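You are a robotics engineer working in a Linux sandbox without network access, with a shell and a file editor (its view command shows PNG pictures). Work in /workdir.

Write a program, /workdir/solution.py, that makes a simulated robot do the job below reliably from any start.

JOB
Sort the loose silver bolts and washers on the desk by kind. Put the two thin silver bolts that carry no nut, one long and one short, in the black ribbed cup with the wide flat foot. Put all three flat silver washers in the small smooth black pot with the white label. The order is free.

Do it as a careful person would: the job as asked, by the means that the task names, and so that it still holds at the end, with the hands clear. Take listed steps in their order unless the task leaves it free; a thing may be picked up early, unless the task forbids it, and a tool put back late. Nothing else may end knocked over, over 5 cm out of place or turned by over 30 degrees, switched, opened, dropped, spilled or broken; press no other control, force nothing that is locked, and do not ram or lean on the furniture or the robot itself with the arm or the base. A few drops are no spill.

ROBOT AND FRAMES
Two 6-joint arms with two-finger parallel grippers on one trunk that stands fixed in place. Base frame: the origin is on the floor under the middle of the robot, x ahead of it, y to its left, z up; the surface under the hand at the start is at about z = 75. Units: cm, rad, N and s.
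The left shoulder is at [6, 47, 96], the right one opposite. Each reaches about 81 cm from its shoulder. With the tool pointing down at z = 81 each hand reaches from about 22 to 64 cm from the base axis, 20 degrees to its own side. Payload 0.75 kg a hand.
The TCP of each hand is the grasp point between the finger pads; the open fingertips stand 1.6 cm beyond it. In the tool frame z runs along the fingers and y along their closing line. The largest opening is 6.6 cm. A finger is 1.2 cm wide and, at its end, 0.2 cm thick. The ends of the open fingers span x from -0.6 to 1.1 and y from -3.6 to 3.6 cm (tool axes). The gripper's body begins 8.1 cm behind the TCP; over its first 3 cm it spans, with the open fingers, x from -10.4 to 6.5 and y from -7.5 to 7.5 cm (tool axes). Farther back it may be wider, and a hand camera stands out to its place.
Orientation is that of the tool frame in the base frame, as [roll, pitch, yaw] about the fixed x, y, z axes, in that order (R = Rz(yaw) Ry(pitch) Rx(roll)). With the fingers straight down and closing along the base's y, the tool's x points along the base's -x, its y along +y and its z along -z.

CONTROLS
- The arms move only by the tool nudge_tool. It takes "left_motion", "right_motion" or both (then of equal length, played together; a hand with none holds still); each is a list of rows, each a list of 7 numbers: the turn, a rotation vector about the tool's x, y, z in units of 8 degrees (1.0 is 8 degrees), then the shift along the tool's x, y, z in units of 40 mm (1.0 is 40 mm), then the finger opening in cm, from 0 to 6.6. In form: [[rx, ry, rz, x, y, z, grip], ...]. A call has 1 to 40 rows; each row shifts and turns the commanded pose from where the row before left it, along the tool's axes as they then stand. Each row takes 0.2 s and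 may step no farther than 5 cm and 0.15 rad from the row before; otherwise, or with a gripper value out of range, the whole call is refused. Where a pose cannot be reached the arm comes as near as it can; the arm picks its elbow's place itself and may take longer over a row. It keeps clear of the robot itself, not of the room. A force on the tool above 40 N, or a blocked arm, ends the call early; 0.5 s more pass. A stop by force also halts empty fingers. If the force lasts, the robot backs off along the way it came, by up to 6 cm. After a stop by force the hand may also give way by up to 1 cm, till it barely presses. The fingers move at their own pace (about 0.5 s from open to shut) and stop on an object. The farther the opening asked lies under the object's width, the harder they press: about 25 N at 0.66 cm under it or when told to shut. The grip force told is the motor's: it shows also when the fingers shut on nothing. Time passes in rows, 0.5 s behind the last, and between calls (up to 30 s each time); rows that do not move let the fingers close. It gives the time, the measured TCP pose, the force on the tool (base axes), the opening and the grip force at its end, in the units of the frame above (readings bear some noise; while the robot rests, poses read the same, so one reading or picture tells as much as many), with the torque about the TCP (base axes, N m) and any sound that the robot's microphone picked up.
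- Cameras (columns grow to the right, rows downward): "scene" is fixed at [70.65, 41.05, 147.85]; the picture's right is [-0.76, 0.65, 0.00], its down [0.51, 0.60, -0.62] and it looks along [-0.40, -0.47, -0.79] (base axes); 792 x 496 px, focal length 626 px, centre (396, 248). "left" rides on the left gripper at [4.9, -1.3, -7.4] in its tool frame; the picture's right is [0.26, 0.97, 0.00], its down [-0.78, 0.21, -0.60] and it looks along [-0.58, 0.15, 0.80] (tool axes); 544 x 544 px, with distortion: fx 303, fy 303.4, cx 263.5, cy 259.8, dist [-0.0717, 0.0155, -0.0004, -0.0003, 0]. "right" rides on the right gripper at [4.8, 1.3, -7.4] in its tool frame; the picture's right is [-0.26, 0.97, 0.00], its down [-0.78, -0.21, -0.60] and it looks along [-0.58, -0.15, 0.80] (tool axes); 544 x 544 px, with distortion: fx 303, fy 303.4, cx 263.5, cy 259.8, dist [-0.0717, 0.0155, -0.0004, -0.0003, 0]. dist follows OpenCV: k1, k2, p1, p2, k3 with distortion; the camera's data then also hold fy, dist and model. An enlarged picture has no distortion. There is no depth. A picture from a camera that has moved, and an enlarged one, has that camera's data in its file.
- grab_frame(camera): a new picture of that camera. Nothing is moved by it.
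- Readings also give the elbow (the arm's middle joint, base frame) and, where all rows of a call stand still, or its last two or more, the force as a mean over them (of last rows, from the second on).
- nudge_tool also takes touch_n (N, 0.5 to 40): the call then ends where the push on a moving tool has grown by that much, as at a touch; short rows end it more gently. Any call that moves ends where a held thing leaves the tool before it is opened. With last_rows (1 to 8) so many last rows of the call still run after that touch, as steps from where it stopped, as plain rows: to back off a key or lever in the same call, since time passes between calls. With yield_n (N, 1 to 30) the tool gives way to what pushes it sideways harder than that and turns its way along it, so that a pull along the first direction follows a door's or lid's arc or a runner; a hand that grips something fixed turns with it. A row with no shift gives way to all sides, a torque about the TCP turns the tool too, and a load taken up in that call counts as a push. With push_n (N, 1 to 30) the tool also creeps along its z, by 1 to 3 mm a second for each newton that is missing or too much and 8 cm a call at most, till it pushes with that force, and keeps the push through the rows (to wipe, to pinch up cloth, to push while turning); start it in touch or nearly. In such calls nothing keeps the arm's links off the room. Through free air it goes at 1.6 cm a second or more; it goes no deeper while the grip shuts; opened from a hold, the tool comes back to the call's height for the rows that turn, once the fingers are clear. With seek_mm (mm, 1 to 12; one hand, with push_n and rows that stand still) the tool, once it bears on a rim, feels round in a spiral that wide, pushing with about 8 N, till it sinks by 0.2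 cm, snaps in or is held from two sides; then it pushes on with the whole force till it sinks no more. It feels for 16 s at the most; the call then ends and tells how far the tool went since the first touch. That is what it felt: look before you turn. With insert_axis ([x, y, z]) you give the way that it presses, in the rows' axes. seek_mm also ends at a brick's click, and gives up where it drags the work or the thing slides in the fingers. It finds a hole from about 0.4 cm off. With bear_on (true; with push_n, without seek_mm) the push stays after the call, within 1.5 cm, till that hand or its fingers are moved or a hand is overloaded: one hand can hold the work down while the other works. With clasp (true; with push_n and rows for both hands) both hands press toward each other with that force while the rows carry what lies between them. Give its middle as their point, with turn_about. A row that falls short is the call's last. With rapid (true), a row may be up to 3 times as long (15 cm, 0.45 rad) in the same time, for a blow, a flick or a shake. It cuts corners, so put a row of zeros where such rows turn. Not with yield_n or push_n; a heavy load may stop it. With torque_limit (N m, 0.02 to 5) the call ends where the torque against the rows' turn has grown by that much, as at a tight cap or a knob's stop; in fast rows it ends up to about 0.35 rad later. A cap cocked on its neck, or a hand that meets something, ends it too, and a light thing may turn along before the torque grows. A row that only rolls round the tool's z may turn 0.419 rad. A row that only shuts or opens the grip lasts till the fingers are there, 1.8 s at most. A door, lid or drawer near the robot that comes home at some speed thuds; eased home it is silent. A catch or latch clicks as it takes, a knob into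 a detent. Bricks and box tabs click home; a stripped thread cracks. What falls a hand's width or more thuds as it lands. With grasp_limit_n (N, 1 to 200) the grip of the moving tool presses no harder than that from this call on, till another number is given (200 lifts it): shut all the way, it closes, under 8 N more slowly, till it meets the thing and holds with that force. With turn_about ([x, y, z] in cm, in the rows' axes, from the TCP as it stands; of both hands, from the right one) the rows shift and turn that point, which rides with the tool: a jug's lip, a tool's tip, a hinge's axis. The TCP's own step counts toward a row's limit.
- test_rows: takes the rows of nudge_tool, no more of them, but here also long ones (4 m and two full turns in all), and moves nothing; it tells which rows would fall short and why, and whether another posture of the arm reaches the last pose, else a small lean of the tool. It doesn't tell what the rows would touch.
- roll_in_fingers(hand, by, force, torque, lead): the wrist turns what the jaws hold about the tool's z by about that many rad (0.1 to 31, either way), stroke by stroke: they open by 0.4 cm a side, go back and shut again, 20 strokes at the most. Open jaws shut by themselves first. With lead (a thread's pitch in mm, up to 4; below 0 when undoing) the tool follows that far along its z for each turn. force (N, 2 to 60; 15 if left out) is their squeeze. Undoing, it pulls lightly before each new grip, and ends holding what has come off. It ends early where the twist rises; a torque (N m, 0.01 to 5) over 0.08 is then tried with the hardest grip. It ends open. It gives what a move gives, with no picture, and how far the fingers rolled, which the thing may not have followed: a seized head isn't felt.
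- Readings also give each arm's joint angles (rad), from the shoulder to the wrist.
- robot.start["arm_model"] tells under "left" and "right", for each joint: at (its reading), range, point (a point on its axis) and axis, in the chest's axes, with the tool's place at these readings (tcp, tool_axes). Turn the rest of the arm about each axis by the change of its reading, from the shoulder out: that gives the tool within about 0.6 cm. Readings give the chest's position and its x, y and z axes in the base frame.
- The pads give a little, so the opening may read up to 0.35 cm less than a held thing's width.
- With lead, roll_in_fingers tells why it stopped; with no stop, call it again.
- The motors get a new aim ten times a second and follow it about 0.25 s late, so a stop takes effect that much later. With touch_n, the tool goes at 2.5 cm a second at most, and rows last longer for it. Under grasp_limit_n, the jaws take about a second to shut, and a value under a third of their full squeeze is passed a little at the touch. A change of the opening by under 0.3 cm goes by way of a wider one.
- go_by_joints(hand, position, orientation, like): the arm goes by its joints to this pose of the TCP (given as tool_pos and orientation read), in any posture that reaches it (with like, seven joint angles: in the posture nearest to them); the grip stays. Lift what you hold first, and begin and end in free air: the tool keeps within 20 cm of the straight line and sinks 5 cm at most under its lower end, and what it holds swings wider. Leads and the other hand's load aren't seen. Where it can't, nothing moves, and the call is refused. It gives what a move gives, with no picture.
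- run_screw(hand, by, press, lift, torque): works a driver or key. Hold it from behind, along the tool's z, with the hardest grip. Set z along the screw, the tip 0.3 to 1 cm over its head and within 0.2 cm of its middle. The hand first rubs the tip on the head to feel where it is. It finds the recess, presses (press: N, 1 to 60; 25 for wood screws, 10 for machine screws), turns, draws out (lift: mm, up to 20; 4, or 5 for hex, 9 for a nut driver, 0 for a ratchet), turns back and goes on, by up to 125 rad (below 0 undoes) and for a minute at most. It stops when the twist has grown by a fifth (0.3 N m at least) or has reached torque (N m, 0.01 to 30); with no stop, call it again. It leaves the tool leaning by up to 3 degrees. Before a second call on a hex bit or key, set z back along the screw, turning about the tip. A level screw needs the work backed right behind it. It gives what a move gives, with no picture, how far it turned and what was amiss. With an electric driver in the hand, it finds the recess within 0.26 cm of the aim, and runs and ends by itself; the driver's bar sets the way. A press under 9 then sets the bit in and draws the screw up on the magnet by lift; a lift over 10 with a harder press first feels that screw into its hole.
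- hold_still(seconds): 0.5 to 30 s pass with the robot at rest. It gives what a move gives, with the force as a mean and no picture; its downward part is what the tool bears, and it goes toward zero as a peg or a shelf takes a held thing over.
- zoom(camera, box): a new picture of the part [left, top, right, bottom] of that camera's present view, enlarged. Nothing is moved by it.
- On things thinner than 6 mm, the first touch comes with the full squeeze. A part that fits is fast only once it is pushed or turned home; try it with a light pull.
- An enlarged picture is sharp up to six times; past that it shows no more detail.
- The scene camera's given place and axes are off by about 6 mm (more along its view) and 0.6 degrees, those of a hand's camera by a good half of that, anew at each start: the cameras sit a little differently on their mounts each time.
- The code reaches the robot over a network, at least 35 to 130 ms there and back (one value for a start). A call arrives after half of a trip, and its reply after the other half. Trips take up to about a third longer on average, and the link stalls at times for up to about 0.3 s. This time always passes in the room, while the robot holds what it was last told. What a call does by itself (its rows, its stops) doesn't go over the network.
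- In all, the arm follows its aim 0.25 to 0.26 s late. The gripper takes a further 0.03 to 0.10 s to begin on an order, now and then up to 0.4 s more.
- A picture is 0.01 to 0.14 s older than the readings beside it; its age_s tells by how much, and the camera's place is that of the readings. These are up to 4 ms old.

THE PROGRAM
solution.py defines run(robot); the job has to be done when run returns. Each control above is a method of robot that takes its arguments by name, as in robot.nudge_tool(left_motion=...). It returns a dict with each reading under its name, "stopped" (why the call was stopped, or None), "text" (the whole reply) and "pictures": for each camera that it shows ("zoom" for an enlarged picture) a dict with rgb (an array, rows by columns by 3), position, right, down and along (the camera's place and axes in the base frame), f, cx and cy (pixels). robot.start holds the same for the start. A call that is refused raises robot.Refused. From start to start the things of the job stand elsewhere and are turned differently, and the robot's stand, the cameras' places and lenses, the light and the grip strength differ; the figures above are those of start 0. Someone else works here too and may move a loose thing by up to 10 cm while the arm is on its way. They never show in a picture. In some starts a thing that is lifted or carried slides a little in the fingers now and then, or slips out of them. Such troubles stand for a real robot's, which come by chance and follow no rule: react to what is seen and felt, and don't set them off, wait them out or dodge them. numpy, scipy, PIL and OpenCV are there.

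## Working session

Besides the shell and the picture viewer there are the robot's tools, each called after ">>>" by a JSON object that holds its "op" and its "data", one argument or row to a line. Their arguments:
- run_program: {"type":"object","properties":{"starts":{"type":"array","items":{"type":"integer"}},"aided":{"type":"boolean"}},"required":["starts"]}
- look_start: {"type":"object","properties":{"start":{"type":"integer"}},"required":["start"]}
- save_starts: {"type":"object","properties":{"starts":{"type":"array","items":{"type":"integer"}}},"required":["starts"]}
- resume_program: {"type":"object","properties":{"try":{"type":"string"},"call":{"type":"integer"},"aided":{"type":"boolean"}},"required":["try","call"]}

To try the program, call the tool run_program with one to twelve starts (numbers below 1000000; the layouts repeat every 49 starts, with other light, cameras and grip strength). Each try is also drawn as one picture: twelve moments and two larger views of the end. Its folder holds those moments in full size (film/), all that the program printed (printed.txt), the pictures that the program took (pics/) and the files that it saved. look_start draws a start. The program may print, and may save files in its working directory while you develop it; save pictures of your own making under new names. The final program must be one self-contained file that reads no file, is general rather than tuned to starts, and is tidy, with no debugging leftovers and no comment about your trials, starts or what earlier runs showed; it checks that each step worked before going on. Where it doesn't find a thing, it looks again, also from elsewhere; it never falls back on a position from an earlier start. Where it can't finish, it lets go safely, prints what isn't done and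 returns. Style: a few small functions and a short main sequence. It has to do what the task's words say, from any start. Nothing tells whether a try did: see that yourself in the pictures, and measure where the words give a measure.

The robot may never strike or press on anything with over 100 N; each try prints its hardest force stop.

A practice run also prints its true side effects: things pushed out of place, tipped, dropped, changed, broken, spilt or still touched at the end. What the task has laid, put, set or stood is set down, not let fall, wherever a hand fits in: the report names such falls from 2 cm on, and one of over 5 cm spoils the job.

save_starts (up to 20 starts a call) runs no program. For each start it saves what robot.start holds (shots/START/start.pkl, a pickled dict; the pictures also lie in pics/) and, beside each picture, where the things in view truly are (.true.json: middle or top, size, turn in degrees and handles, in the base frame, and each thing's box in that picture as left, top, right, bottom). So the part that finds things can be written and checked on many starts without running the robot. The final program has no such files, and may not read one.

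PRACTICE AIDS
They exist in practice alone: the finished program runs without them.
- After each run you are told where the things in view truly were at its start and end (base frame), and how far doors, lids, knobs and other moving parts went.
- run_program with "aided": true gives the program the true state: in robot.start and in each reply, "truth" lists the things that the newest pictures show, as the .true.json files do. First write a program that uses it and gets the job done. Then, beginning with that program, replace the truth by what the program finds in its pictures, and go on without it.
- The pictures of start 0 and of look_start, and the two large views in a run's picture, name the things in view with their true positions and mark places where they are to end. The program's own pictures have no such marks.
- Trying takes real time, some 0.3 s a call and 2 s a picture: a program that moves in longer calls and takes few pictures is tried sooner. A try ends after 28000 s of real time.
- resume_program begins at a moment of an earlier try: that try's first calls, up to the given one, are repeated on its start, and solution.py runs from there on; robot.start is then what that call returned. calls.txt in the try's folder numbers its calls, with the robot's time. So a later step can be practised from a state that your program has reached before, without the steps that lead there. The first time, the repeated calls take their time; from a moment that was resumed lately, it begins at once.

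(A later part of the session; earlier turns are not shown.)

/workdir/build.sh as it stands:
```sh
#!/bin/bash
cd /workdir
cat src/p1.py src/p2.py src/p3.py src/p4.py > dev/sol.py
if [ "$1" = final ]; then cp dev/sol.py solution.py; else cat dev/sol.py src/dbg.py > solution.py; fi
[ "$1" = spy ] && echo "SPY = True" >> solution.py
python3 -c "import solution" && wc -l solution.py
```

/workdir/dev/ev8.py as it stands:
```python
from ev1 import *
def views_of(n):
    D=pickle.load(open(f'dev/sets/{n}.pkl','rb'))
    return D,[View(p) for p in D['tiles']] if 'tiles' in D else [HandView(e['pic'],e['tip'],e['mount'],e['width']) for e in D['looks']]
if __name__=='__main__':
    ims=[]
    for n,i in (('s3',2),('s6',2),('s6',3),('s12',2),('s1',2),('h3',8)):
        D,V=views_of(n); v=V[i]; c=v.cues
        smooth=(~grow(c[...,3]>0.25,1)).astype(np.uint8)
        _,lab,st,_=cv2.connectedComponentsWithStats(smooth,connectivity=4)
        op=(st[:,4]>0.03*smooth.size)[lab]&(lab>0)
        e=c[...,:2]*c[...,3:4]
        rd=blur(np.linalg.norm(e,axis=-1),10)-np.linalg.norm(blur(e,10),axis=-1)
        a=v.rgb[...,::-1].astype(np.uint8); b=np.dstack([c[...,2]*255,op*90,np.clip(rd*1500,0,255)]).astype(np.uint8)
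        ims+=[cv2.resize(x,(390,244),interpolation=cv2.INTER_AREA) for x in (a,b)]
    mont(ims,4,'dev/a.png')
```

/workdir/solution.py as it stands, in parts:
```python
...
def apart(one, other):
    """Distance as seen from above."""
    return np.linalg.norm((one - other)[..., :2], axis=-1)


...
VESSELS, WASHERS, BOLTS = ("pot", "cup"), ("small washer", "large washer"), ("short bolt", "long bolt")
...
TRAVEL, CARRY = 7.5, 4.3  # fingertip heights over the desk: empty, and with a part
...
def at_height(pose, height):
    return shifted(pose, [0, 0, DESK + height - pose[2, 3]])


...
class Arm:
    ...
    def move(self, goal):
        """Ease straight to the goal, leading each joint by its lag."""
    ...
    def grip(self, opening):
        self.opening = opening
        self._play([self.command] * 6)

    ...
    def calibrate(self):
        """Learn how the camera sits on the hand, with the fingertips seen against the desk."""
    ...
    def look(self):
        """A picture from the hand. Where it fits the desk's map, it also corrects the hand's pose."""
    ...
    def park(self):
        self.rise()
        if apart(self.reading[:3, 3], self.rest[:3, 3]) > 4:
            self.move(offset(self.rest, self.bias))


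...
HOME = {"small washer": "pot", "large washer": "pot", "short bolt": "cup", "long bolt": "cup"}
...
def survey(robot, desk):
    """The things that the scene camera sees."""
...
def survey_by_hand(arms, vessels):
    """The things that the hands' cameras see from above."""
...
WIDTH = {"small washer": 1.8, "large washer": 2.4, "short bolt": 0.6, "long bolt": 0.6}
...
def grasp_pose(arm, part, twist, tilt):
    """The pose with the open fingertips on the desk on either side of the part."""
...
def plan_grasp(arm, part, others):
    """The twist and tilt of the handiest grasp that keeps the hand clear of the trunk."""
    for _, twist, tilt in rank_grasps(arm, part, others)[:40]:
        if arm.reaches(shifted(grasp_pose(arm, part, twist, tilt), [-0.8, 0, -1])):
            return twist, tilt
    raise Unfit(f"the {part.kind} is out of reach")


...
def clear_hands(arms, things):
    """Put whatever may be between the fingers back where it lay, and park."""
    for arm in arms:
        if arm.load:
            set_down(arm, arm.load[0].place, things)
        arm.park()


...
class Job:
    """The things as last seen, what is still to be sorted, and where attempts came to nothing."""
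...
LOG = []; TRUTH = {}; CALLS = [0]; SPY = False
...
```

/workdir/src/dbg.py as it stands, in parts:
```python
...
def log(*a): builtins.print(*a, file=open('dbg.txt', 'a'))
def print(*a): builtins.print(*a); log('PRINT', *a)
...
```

View /workdir/runs/021_start17/film.png

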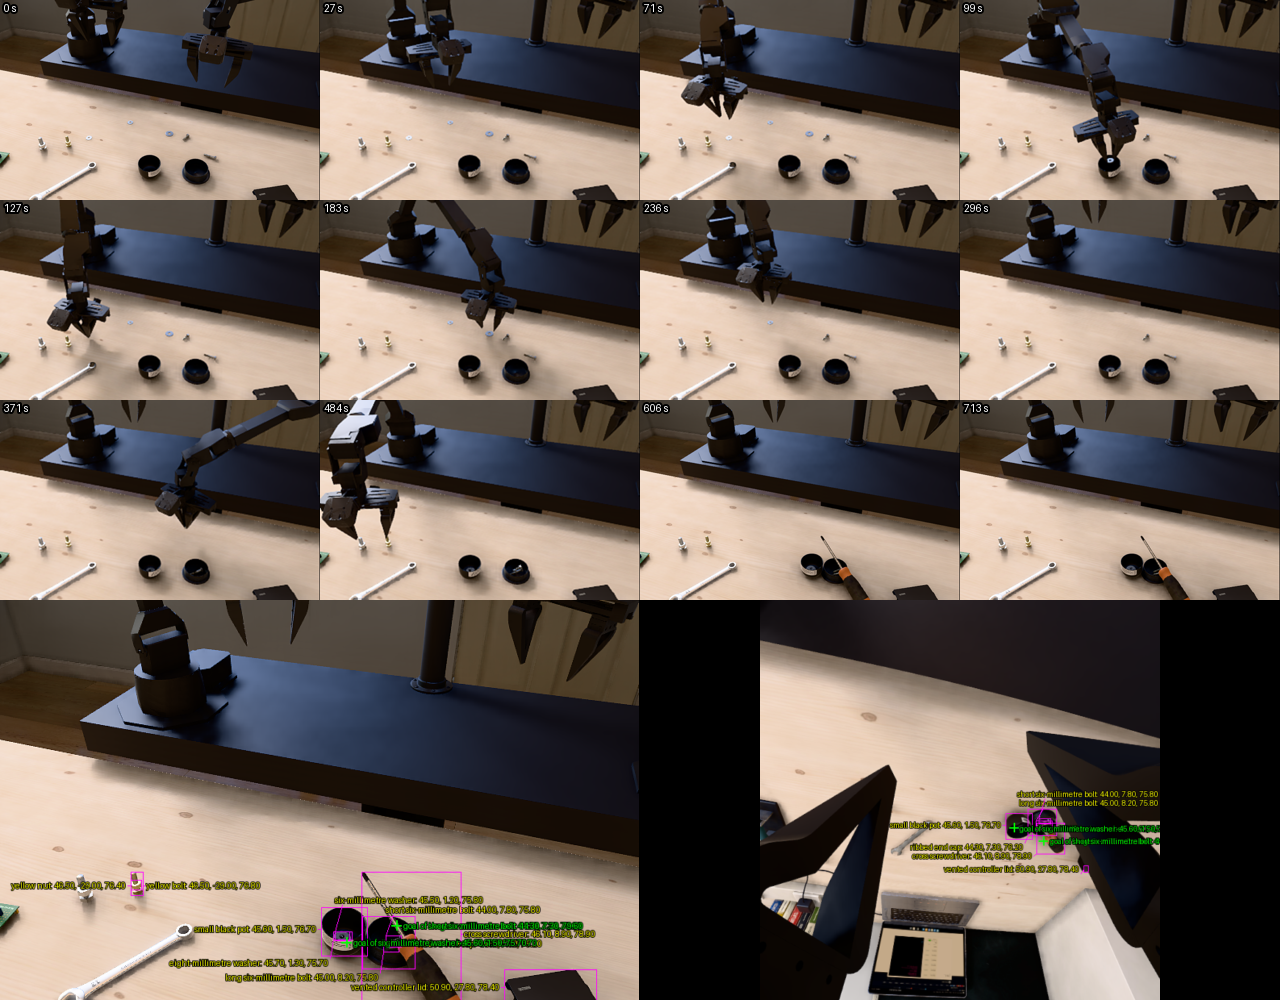

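```bash
cd /workdir && grep -nE "SURVEY|^   [a-z]|PICKED|PUT|PRINT|STOP|SIGHT|GRIP|TEXT" runs/021_start51/dbg.txt | cut -c1-170
```

```text
3: GRIP 3 4.0 w 4.08 f 0.0 tip [ 16.74  20.11 102.58]
7: GRIP 7 4.0 w 4.02 f 0.1 tip [ 16.87 -20.23 102.38]
11:SURVEY 17 
12:   cup [48.86  4.5  75.  ] 0 0.89 
13:   pot [ 42.72 -18.49  75.  ] 0 0.71 
14:   small washer [32.21 -0.69 75.  ] 0 0.92 
15:   small washer [ 36.47 -11.41  75.  ] 0 0.91 
16:   thin post [ 46.66 -28.2   75.  ] 0 0.81 
17:   long bolt [42.06 11.48 75.  ] 12 0.71 
18:   thick post [ 50.1 -34.2  75. ] 0 0.68 
19:   large washer [21.68  2.7  75.  ] 0 0.58
20: GRIP 18 3.0 w 3.03 f 0.0 tip [ 16.81 -20.34 102.52]
24: SIGHT small washer [32.23 -0.59 75.  ] 0 0.83 moved [0.02 0.1  0.  ]
30: SIGHT small washer [32.21 -0.67 75.  ] 0 0.83 moved [-0.02 -0.08  0.  ]
40: GRIP 37 1.4 w 1.68 f 10.9 tip [32.22 -0.78 74.92]
41: GRIP 38 0 w 1.68 f 10.7 tip [32.26 -0.71 75.02]
43:PICKED small washer [32.21 -0.69 75.  ] 0 0.92
48: SIGHT pot [ 42.77 -18.62  75.  ] 0 0.67 moved [ 0.05 -0.13  0.  ]
52: GRIP 47 2.15 w 2.19 f 0.1 tip [ 42.86 -18.67  76.95]
53: GRIP 48 1.8399999999999999 w 1.8 f 0.0 tip [ 42.86 -18.67  76.95]
56:PUT pot [ 42.72 -18.49  75.  ] 0 0.71
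57: GRIP 51 3.0 w 3.0 f 0.0 tip [ 42.94 -18.9   82.69]
61: SIGHT small washer [ 36.48 -11.36  75.  ] 0 0.84 moved [ 0.01  0.05 -0.  ]
65: SIGHT small washer [ 36.54 -11.33  75.  ] 0 0.82 moved [0.05 0.03 0.  ]
73: GRIP 66 1.4 w 1.68 f 11.0 tip [ 36.52 -11.38  75.  ]
74: GRIP 67 0 w 1.68 f 11.6 tip [ 36.47 -11.39  74.96]
77:PICKED small washer [ 36.47 -11.41  75.  ] 0 0.91
82: SIGHT pot [ 42.83 -18.64  75.  ] 0 0.62 moved [ 0.11 -0.15  0.  ]
85: GRIP 76 2.15 w 2.19 f 0.0 tip [ 42.92 -18.47  77.16]
86: GRIP 77 1.8399999999999999 w 1.89 f 0.1 tip [ 42.92 -18.47  77.16]
89:PUT pot [ 42.72 -18.49  75.  ] 0 0.71
91: GRIP 81 1.7999999999999998 w 1.8 f 0.0 tip [ 16.86  20.34 102.81]
95: SIGHT long bolt [41.7  11.35 75.  ] 4 0.69 moved [-0.36 -0.13  0.  ]
100: SIGHT long bolt [41.59 11.4  75.  ] 10 0.64 moved [-0.11  0.05  0.  ]
108: GRIP 97 0.19999999999999996 w 0.51 f 12.5 tip [41.78 11.63 74.98]
109: GRIP 98 0 w 0.51 f 12.2 tip [41.81 11.65 75.03]
111:PICKED long bolt [42.06 11.48 75.  ] 12 0.71
115: SIGHT cup [48.97  4.39 75.  ] 0 0.71 moved [ 0.11 -0.11  0.  ]
122: GRIP 109 1.5 w 1.5 f 0.0 tip [48.88  4.34 76.59]
123: GRIP 110 1.15 w 1.2 f 0.0 tip [48.9   4.36 76.59]
126:PUT cup [48.86  4.5  75.  ] 0 0.89
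128: GRIP 114 3.5999999999999996 w 3.57 f 0.0 tip [ 17.03 -19.73 102.65]
132: SIGHT large washer [21.76  2.84 75.  ] 0 0.61 moved [0.08 0.14 0.  ]
136: SIGHT large washer [21.71  2.78 75.  ] 0 0.52 moved [-0.06 -0.07  0.  ]
145: GRIP 130 2.0 w 2.25 f 11.6 tip [22.    2.6  75.05]
146: GRIP 131 0 w 2.25 f 11.3 tip [21.98  2.56 74.94]
148:PICKED large washer [21.68  2.7  75.  ] 0 0.58
152: SIGHT pot [ 42.77 -18.62  75.  ] 0 0.66 moved [ 0.06 -0.13  0.  ]
155: GRIP 138 2.75 w 2.7 f 0.0 tip [ 42.81 -18.64  77.43]
156: GRIP 139 2.35 w 2.31 f 0.0 tip [ 42.81 -18.64  77.43]
159:PUT pot [ 42.72 -18.49  75.  ] 0 0.71
161:SURVEY 149 
162:   cup [48.86  4.5  75.  ] 0 0.88 
163:   pot [ 42.72 -18.49  75.  ] 0 0.67 
164:   thin post [ 46.66 -28.24  75.  ] 0 0.80 
165:   thick post [ 50.1 -34.2  75. ] 0 0.69
166: GRIP 150 6.5 w 6.51 f 0.1 tip [ 16.64  20.32 102.78]
180: GRIP 164 6.5 w 6.54 f 0.1 tip [ 17.07 -19.75 102.78]
194:SURVEY 177 
195:   cup [48.86  4.5  75.  ] 0 0.88 
196:   pot [ 42.72 -18.49  75.  ] 0 0.67 
197:   thin post [ 46.37 -28.49  75.  ] 0 0.88 
198:   thin post [ 51.12 -17.84  75.  ] 0 0.70 
199:   long bolt [ 72.18 -20.85  75.  ] -82 0.59 
200:   short bolt [ 50.08 -35.05  75.  ] -37 0.47
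201: GRIP 178 1.7999999999999998 w 1.86 f 0.2 tip [ 17.29 -20.04 102.  ]
205: SIGHT long bolt [ 71.89 -20.75  75.  ] -87 0.38 moved [-0.3  0.1  0. ]
212:PRINT Looking again: the long bolt is not where it was seen
215:SURVEY 198 
216:   cup [48.86  4.5  75.  ] 0 0.89 
217:   pot [ 42.72 -18.49  75.  ] 0 0.67 
218:   thin post [ 46.73 -28.2   75.  ] 0 0.81 
219:   thick post [ 50.1 -34.2  75. ] 0 0.68
220: GRIP 199 6.5 w 6.51 f 0.0 tip [ 16.8   20.5  102.89]
234: GRIP 213 6.5 w 6.45 f 0.0 tip [ 16.59 -19.12 103.22]
248:SURVEY 226 
249:   cup [48.86  4.5  75.  ] 0 0.89 
250:   pot [ 42.72 -18.49  75.  ] 0 0.67 
251:   thin post [ 46.43 -28.48  75.  ] 0 0.88 
252:   thin post [ 51.11 -17.7   75.  ] 0 0.70 
253:   long bolt [ 72.18 -20.69  75.  ] -87 0.53 
254:   short bolt [ 50.42 -34.92  75.  ] -19 0.50 
255:   long bolt [ 63.68 -23.52  75.  ] 178 0.47 
256:   long bolt [ 71.67 -27.62  75.  ] -84 0.45
257: GRIP 227 1.7999999999999998 w 1.77 f 0.0 tip [ 17.18 -20.37 102.14]
261: SIGHT short bolt [ 50.02 -34.64  75.  ] 163 0.46 moved [-0.4   0.28  0.  ]
266: SIGHT short bolt [ 51.01 -34.76  75.  ] 148 0.56 moved [ 0.99 -0.12  0.  ]
274: GRIP 243 0.19999999999999996 w 1.62 f 11.3 tip [ 50.62 -34.65  74.96]
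275: GRIP 244 0 w 1.62 f 11.0 tip [ 50.62 -34.65  74.96]
276:PRINT Looking again: the short bolt is not in the fingers
277: GRIP 245 1.7999999999999998 w 1.86 f 0.0 tip [ 50.64 -34.65  74.96]
278: GRIP 246 1.5100000000000002 w 1.65 f 5.1 tip [ 50.62 -34.65  74.96]
282:SURVEY 256 
283:   cup [48.86  4.5  75.  ] 0 0.88 
284:   pot [ 42.72 -18.49  75.  ] 0 0.67 
285:   thin post [ 46.73 -28.2   75.  ] 0 0.80
286: GRIP 257 6.5 w 6.51 f 0.0 tip [ 16.85  20.37 102.7 ]
300:TEXT ['heard: thud']
301: GRIP 271 6.5 w 6.54 f 0.0 tip [ 17.07 -19.79 103.1 ]
315:SURVEY 284 
316:   cup [48.86  4.5  75.  ] 0 0.88 
317:   pot [ 42.72 -18.49  75.  ] 0 0.67 
318:   thin post [ 46.42 -28.47  75.  ] 0 0.89 
319:   spanner ring [ 51.34 -17.73  75.  ] 0 0.69 
320:   long bolt [ 72.25 -20.79  75.  ] -86 0.54 
321:   short bolt [22.68  7.63 75.  ] -129 0.54 
322:   long bolt [ 71.77 -27.79  75.  ] -88 0.49 
323:   short bolt [50.17 21.87 75.  ] 122 0.45
324: GRIP 285 1.7999999999999998 w 1.8 f 0.1 tip [ 16.88  20.21 102.63]
328: SIGHT short bolt [22.45  7.48 75.  ] -126 0.51 moved [-0.23 -0.15  0.  ]
333: SIGHT short bolt [22.59  7.75 75.  ] -123 0.48 moved [0.15 0.26 0.  ]
342: GRIP 309 0.19999999999999996 w 0.48 f 12.5 tip [22.44  7.77 75.04]
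343: GRIP 310 0 w 0.48 f 12.4 tip [22.47  7.71 75.08]
345:PICKED short bolt [22.68  7.63 75.  ] -129 0.54
350: SIGHT cup [48.97  4.39 75.  ] 0 0.67 moved [ 0.11 -0.11  0.  ]
359: GRIP 324 1.5 w 1.5 f 0.1 tip [48.96  4.44 76.61]
360: GRIP 325 1.15 w 1.2 f 0.1 tip [48.97  4.45 76.61]
363:PUT cup [48.86  4.5  75.  ] 0 0.88
365:SURVEY 335 
366:   cup [48.86  4.5  75.  ] 0 0.88 
367:   pot [ 42.84 -18.48  75.  ] 0 0.68 
368:   thin post [ 46.73 -28.2   75.  ] 0 0.80 
369:   thick post [ 26.91 -16.22  75.  ] 0 0.57
```

View /workdir/runs/021_start51/film.png

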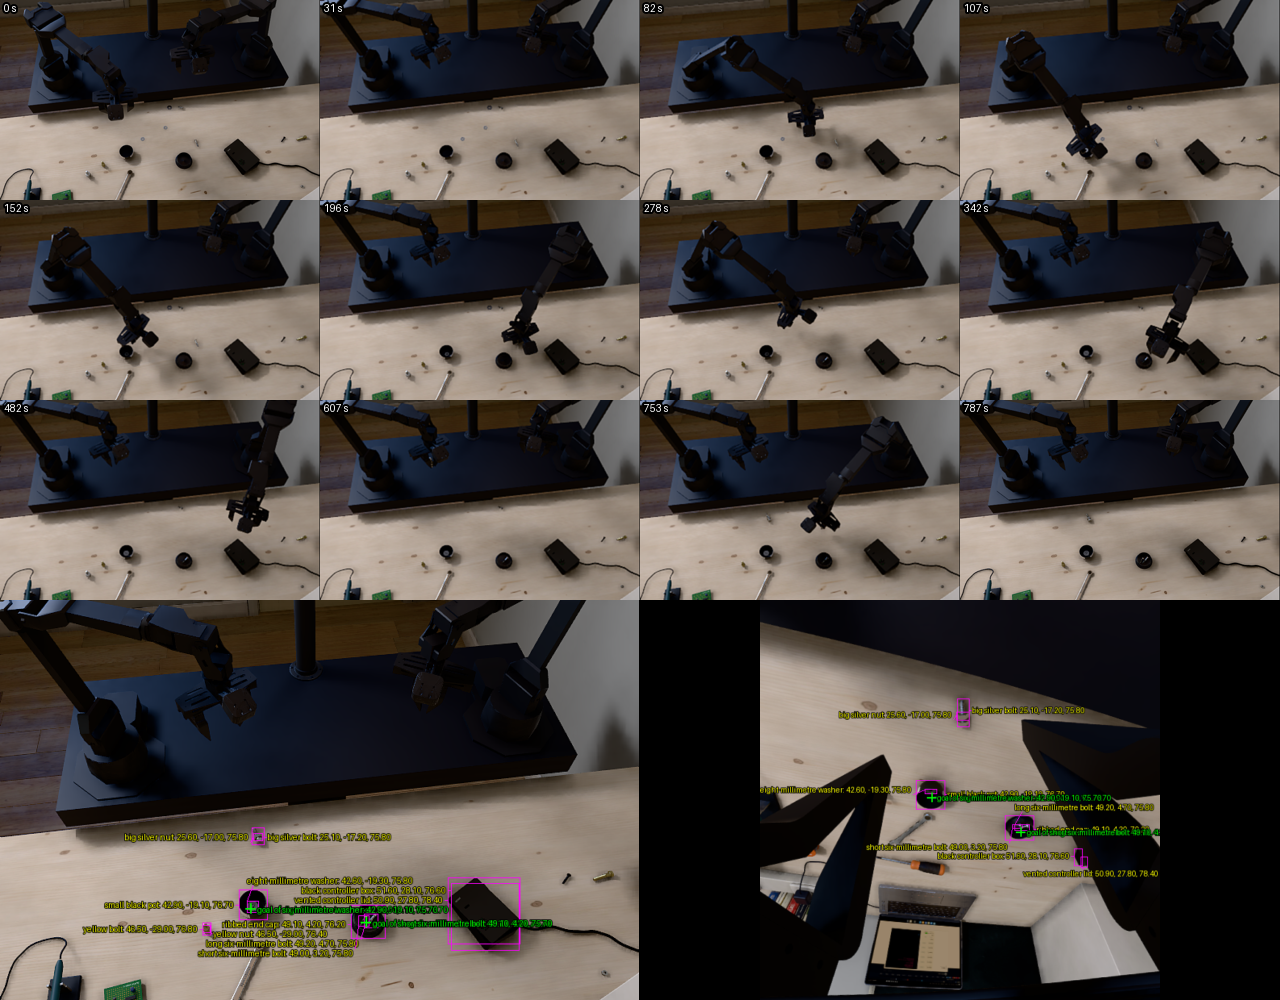

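```bash
cd /workdir && ls dev dev/sets | head -80; cat dev/ev14.py; cat dev/lk.py; cat dev/sg.py; cat src/exp5.py
```

```text
dev:
a.png
b.png
base0.py
collect1.py
cov.py
dis0.py
ds.py
ev1.py
ev10.py
ev11.py
ev12.py
ev13.py
ev14.py
ev15.py
ev16.py
ev2.py
ev3.py
ev4.py
ev5.py
ev6.py
ev7.py
ev8.py
ev9.py
feat.pkl
fing.py
fing2.py
fk.py
inc.sh
lag.py
leans.py
lg.sh
lk.py
m0.png
m12.png
m18.png
m6.png
map.png
mapc.png
mont.py
pnp.py
r1.txt
r2.txt
reg0.py
reg1.py
rel.py
sets
sg.py
shape0.py
shape1.py
sol.py
spy.py
sum.py
t.py
td.py
tips0.py
vis.py

dev/sets:
h3.pkl
h5.pkl
h6.pkl
h8.pkl
s0.pkl
s1.pkl
s107.pkl
s11.pkl
s12.pkl
s13.pkl
s14.pkl
s17.pkl
s2.pkl
s3.pkl
s4.pkl
s5.pkl
s51.pkl
s52.pkl
s55.pkl
s57.pkl
s59.pkl
from ev8 import *
import os
def work(n):
    D,V=views_of(n); t0=time.time(); ves=find_vessels([View(D['whole'])]); F=find_small(V,ves); t0=time.time()-t0
    T={key(t['name']):t for t in D['truth']}
    off=np.mean([x.place[:2]-T[x.kind]['centre'][:2] for x in ves if x.kind in T] or [[0,0]],0); out=[];hit=[]
    for t in F:
        m=min(D['truth'],key=lambda q:np.linalg.norm(q['centre'][:2]+off-t.place[:2]))
        lab=key(m['name']) if np.linalg.norm(m['centre'][:2]+off-t.place[:2])<2 else None
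        if lab in PARTS and t.kind in PARTS: hit.append(m)
        if t.kind in PARTS or lab in PARTS:
            v=max(views_of(n)[1],key=lambda v:match(v,KINDS[t.kind],frame(turn([0,0,t.yaw]),t.place),1)[0] if v.shows(v.pixels(t.place)) else -1)
            out.append((n,t,lab,draw(v,t,130)))
    for m in D['truth']:
        if n[0]=='s' and key(m['name']) in PARTS and not any(m is h for h in hit): print('MISS',n,key(m['name']),m['centre'],len(V),flush=True)
    print(n,'%.0fs'%t0,sum('post' in t.kind for t in F),end='; ',flush=True)
    return out
if __name__=='__main__':
    from multiprocessing import Pool
    cv2.setNumThreads(1)
    R=sum(Pool(2).map(work,sys.argv[1:] or sorted(f[:-4] for f in os.listdir('dev/sets')),1),[])
    good=sorted([r for r in R if r[1].kind==r[2]],key=lambda r:r[1].score); bad=sorted([r for r in R if r[1].kind!=r[2]],key=lambda r:-r[1].score)
    print('\n',len(good),len(bad),[(r[0],r[1].kind,r[2]) for r in bad if r[2] in PARTS])
    show=good[:10]+bad[:20]; mont([r[3] for r in show],10,'dev/a.png',['%s %.2f'%(r[0],r[1].score) for r in show])
from ev8 import *
L={e['n']:e for e in pickle.load(open(f'runs/{sys.argv[1]}/log.pkl','rb'))}
ims=[cv2.resize(L[int(n)]['pic']['rgb'][...,::-1],(400,400),interpolation=cv2.INTER_AREA) for n in sys.argv[2:]]
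mont(ims,min(len(ims),4),'dev/a.png',sys.argv[2:])
from ev8 import *
import re
ims=[];lab=[]
for run in sum([sorted(glob.glob(f'runs/{a}*')) for a in sys.argv[3:]],[]):
    L={e['n']:e for e in pickle.load(open(run+'/log.pkl','rb')) if e.get('tag')=='look'}
    for l in open(run+'/dbg.txt'):
        if l.startswith(' LOOK'): n=int(l.split()[1])
        m=re.match(r' SIGHT (.*?) \[(.*?)\] (-?\d+) (\S+)',l)
        if m and sys.argv[1] in m[1]:
            e=L[n]; t=Thing(m[1],np.array(m[2].split(),float),np.radians(int(m[3])),float(m[4]))
            v=View(e['pic'],e['tip']@e['mount']); ims.append(draw(v,t,130,2.3*v.scale(t.place))); lab.append('%d %.2f'%(n%1000,t.score))
N=int(sys.argv[2]); mont(ims[:N],10,'dev/a.png',lab[:N])

def _run(robot):
    global EASE
    job = Job(robot); job.look_around(); res = []
    CALLS[0] = -100000
    for part in [t for t in job.things if t.kind in HOME]:
        others = [t for t in job.things if t is not part]
        arm = min(job.arms, key=lambda a: rank_grasps(a, part, others)[0][0])
        far = arm.other
        if lean(far.posture(part.place + [0, 0, CARRY])) < 0.35 and part.place[0] > 30: arm = far
        for i in range(6):
            EASE = (0.6, 1.1)[i % 2]
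            try:
                pick(arm, part, others); r = 'ok'
            except Trouble as t:
                r = str(t)[-60:]
            res.append('%s L%d E%.1f w%.2f %s' % (part.kind, np.degrees(lean(arm.tip)), EASE, arm.width, r))
            if not arm.load: break
            part, pose = arm.load
            try:
                if arm.tip[2, 3] > pose[2, 3] + 0.8: arm.settle(shifted(pose, [0, 0, 0.3]), 0.25)
                release(arm, WIDTH[part.kind] + 1.2)
            except Trouble as t:
                res.append(str(t)); release(arm, WIDTH[part.kind] + 1.2)
    open('res.txt', 'w').write('\n'.join(res) + '\n')
```

```bash
cd /workdir && cat dev/ev8.py dev/ds.py dev/mont.py | head -90; python3 - <<'E'
import pickle
L=pickle.load(open('runs/021_start51/log.pkl','rb'))
for e in L: 
    if e['n']>150 and e['n']<178: print(e['n'],e['cam'],e.get('tag'),[t['name'] for t in (e['truth'] or [])])
print(L[-1]['truth'][0])
E
df -h /workdir | tail -1; ls runs | tail -50 | tr '\n' ' '
```

```text
from ev1 import *
def views_of(n):
    D=pickle.load(open(f'dev/sets/{n}.pkl','rb'))
    return D,[View(p) for p in D['tiles']] if 'tiles' in D else [HandView(e['pic'],e['tip'],e['mount'],e['width']) for e in D['looks']]
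if __name__=='__main__':
    ims=[]
    for n,i in (('s3',2),('s6',2),('s6',3),('s12',2),('s1',2),('h3',8)):
        D,V=views_of(n); v=V[i]; c=v.cues
        smooth=(~grow(c[...,3]>0.25,1)).astype(np.uint8)
        _,lab,st,_=cv2.connectedComponentsWithStats(smooth,connectivity=4)
        op=(st[:,4]>0.03*smooth.size)[lab]&(lab>0)
        e=c[...,:2]*c[...,3:4]
        rd=blur(np.linalg.norm(e,axis=-1),10)-np.linalg.norm(blur(e,10),axis=-1)
        a=v.rgb[...,::-1].astype(np.uint8); b=np.dstack([c[...,2]*255,op*90,np.clip(rd*1500,0,255)]).astype(np.uint8)
        ims+=[cv2.resize(x,(390,244),interpolation=cv2.INTER_AREA) for x in (a,b)]
    mont(ims,4,'dev/a.png')
import glob,pickle,os,numpy as np
os.makedirs('dev/sets',exist_ok=True)
seen=set()
for run in sorted(glob.glob('runs/0*'),reverse=True):
    st=int(run.split('start')[1])
    if st in seen or not os.path.exists(run+'/log.pkl') or int(run[5:8]) in (2,5,9,10): continue
    if os.path.exists(f'dev/sets/s{st}.pkl'): continue
    L=pickle.load(open(run+'/log.pkl','rb'))
    w=[i for i,e in enumerate(L) if e.get('cam')=='scene' and not e.get('box')]
    if int(run[5:8])<6:
        whole=L[2]; tiles=[e for e in L if e['tag']=='tile']
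    else:
        if not w: continue
        whole=L[w[0]]; tiles=[]
        for e in L[w[0]+1:]:
            if e['cam']!='scene' or 'tag' in e: break
            tiles.append(e)
    seen.add(st)
    pickle.dump(dict(whole=whole['pic'],tiles=[e['pic'] for e in tiles],truth=whole['truth']),open(f'dev/sets/s{st}.pkl','wb'))
    # hand survey: 12 looks in a row
    for i in range(len(L)-12):
        if all(e.get('tag')=='look' for e in L[i:i+12]):
            T={}
            for e in L[i-8:i+12]:
                for t in e['truth'] or []: T[t['name']+str(np.round(t['centre']))]=t
            wh=[e for e in L[:i] if e['cam']=='scene' and not e['box']][-1]
            pickle.dump(dict(whole=wh['pic'],looks=L[i:i+12],truth=list(T.values())),open(f'dev/sets/h{st}.pkl','wb')); break
import cv2,numpy as np
def mont(ims,cols,out,labels=None):
    h=max(i.shape[0] for i in ims); w=max(i.shape[1] for i in ims)
    rows=(len(ims)+cols-1)//cols
    M=np.zeros((rows*h,cols*w,3),np.uint8)
    for k,i in enumerate(ims):
        r,c=divmod(k,cols)
        if i.ndim==2: i=np.dstack([i]*3)
        M[r*h:r*h+i.shape[0],c*w:c*w+i.shape[1]]=i
        if labels: cv2.putText(M,str(labels[k]),(c*w+3,r*h+16),0,0.55,(0,255,0),2)
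    cv2.imwrite(out,M)
152 left look ['long six-millimetre bolt', 'ribbed end cap', 'short six-millimetre bolt', 'eight-millimetre washer', 'small black pot', 'six-millimetre washer', 'six-millimetre washer', 'vented controller lid', 'black controller box', 'short five-millimetre bolt', 'medium eight-millimetre bolt', 'yellow bolt', 'yellow nut']
154 left look ['long six-millimetre bolt', 'ribbed end cap', 'short six-millimetre bolt', 'eight-millimetre washer', 'small black pot', 'six-millimetre washer', 'six-millimetre washer', 'vented controller lid', 'controller power button', 'black controller box', 'short five-millimetre bolt', 'medium eight-millimetre bolt', 'black controller box cord', 'six-millimetre nut', 'yellow bolt', 'yellow nut']
156 left look ['long six-millimetre bolt', 'ribbed end cap', 'short six-millimetre bolt', 'eight-millimetre washer', 'small black pot', 'six-millimetre washer', 'six-millimetre washer', 'vented controller lid', 'black controller box', 'six-millimetre nut', 'short five-millimetre bolt', 'black controller box cord', 'medium eight-millimetre bolt', 'yellow bolt', 'yellow nut']
158 left look ['long six-millimetre bolt', 'ribbed end cap', 'short six-millimetre bolt', 'eight-millimetre washer', 'small black pot', 'six-millimetre washer', 'six-millimetre washer', 'vented controller lid', 'black controller box', 'medium spanner', 'cross screwdriver', 'yellow bolt', 'yellow nut', 'six-millimetre nut', 'short five-millimetre bolt']
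160 left look ['long six-millimetre bolt', 'ribbed end cap', 'short six-millimetre bolt', 'eight-millimetre washer', 'small black pot', 'six-millimetre washer', 'six-millimetre washer', 'medium spanner', 'vented controller lid', 'yellow bolt', 'yellow nut', 'black controller box', 'cross screwdriver', 'big silver bolt', 'big silver nut']
162 left look ['long six-millimetre bolt', 'ribbed end cap', 'short six-millimetre bolt', 'eight-millimetre washer', 'small black pot', 'six-millimetre washer', 'six-millimetre washer', 'vented controller lid', 'black controller box', 'yellow bolt', 'yellow nut', 'medium spanner']
166 right look ['long six-millimetre bolt', 'ribbed end cap', 'short six-millimetre bolt', 'eight-millimetre washer', 'small black pot', 'yellow bolt', 'yellow nut', 'big silver bolt', 'big silver nut', 'medium spanner', 'green circuit board', 'vented controller lid', 'soldering iron', 'black controller box']
168 right look ['long six-millimetre bolt', 'ribbed end cap', 'short six-millimetre bolt', 'eight-millimetre washer', 'small black pot', 'six-millimetre washer', 'yellow bolt', 'yellow nut', 'big silver bolt', 'big silver nut', 'medium spanner', 'green circuit board', 'soldering iron', 'cross screwdriver', 'soldering iron rest', 'solder reel']
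170 right look ['long six-millimetre bolt', 'ribbed end cap', 'short six-millimetre bolt', 'eight-millimetre washer', 'small black pot', 'medium spanner', 'yellow bolt', 'yellow nut', 'big silver bolt', 'big silver nut', 'cross screwdriver', 'green circuit board', 'solder reel', 'soldering iron', 'soldering iron rest', 'brass wool tip cleaner']
172 right look ['long six-millimetre bolt', 'ribbed end cap', 'short six-millimetre bolt', 'eight-millimetre washer', 'small black pot', 'medium spanner', 'cross screwdriver', 'yellow bolt', 'yellow nut', 'big silver bolt', 'big silver nut', 'vented controller lid', 'green circuit board', 'black controller box', 'touch pad']
174 right look ['long six-millimetre bolt', 'ribbed end cap', 'short six-millimetre bolt', 'eight-millimetre washer', 'small black pot', 'medium spanner', 'yellow bolt', 'yellow nut', 'vented controller lid', 'black controller box', 'cross screwdriver', 'big silver bolt', 'big silver nut']
176 right look ['long six-millimetre bolt', 'ribbed end cap', 'short six-millimetre bolt', 'eight-millimetre washer', 'small black pot', 'yellow bolt', 'yellow nut', 'medium spanner', 'big silver bolt', 'big silver nut', 'vented controller lid', 'black controller box']
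{'name': 'long six-millimetre bolt', 'centre': [49.2, 4.7, 75.8], 'size': [3.4, 1.2, 1.0], 'yaw': -51.0, 'tilt': 60, 'foot_top_z': [75.0, 76.7]}
/dev/vda        252G  7.4G   74G  10% /
010_start4 011_start0 011_start1 011_start3 011_start5 011_start6 011_start7 011_start8 011_start9 012_start107 012_start51 012_start52 012_start55 012_start57 012_start59 012_start61 012_start62 012_start64 012_start65 012_start67 012_start68 016_start57 017_start57 018_start12 018_start3 018_start5 018_start57 018_start7 018_start8 019_start0 019_start4 019_start7 020_start10 020_start13 020_start14 020_start15 020_start158 020_start2 021_start0 021_start16 021_start165 021_start17 021_start19 021_start197 021_start204 021_start205 021_start208 021_start210 021_start4 021_start51 
```

```bash
cd /workdir && cat > src/exp6.py <<'E'

def _run(robot):
    job = Job(robot); CALLS[0] = -1000
    clear_hands(job.arms, [])
    for arm in job.arms: arm.calibrate()
    things = survey(robot, job.desk)
    ves = [t for t in things if t.kind in VESSELS]
    more = survey_by_hand(job.arms, ves)
    cands = [t for t in things if t.kind not in VESSELS]
    cands += [t for t in more if t.kind not in VESSELS and all(apart(t.place, c.place) > 2 for c in cands)]
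    rng = np.random.default_rng(1)
    for arm in job.arms:
        arm.grip(1.8)
        for t in sorted([t for t in cands if t.place[1] * arm.outward > 0], key=lambda t: t.place[0]):
            if t.kind not in HOME: t = t._replace(kind='short bolt', yaw=rng.uniform(-3, 3))
            try:
                arm.opening = WIDTH[t.kind] + 1.2
                arm.move(at_height(grasp_pose(arm, t, *plan_grasp(arm, t, [])), TRAVEL))
                arm.look(); LOG[-1]['cand'] = tuple(t)
            except Trouble as e: log('X', e)
        arm.park()
E
./build.sh && cat src/exp6.py >> solution.py
```

```text
1050 solution.py
```

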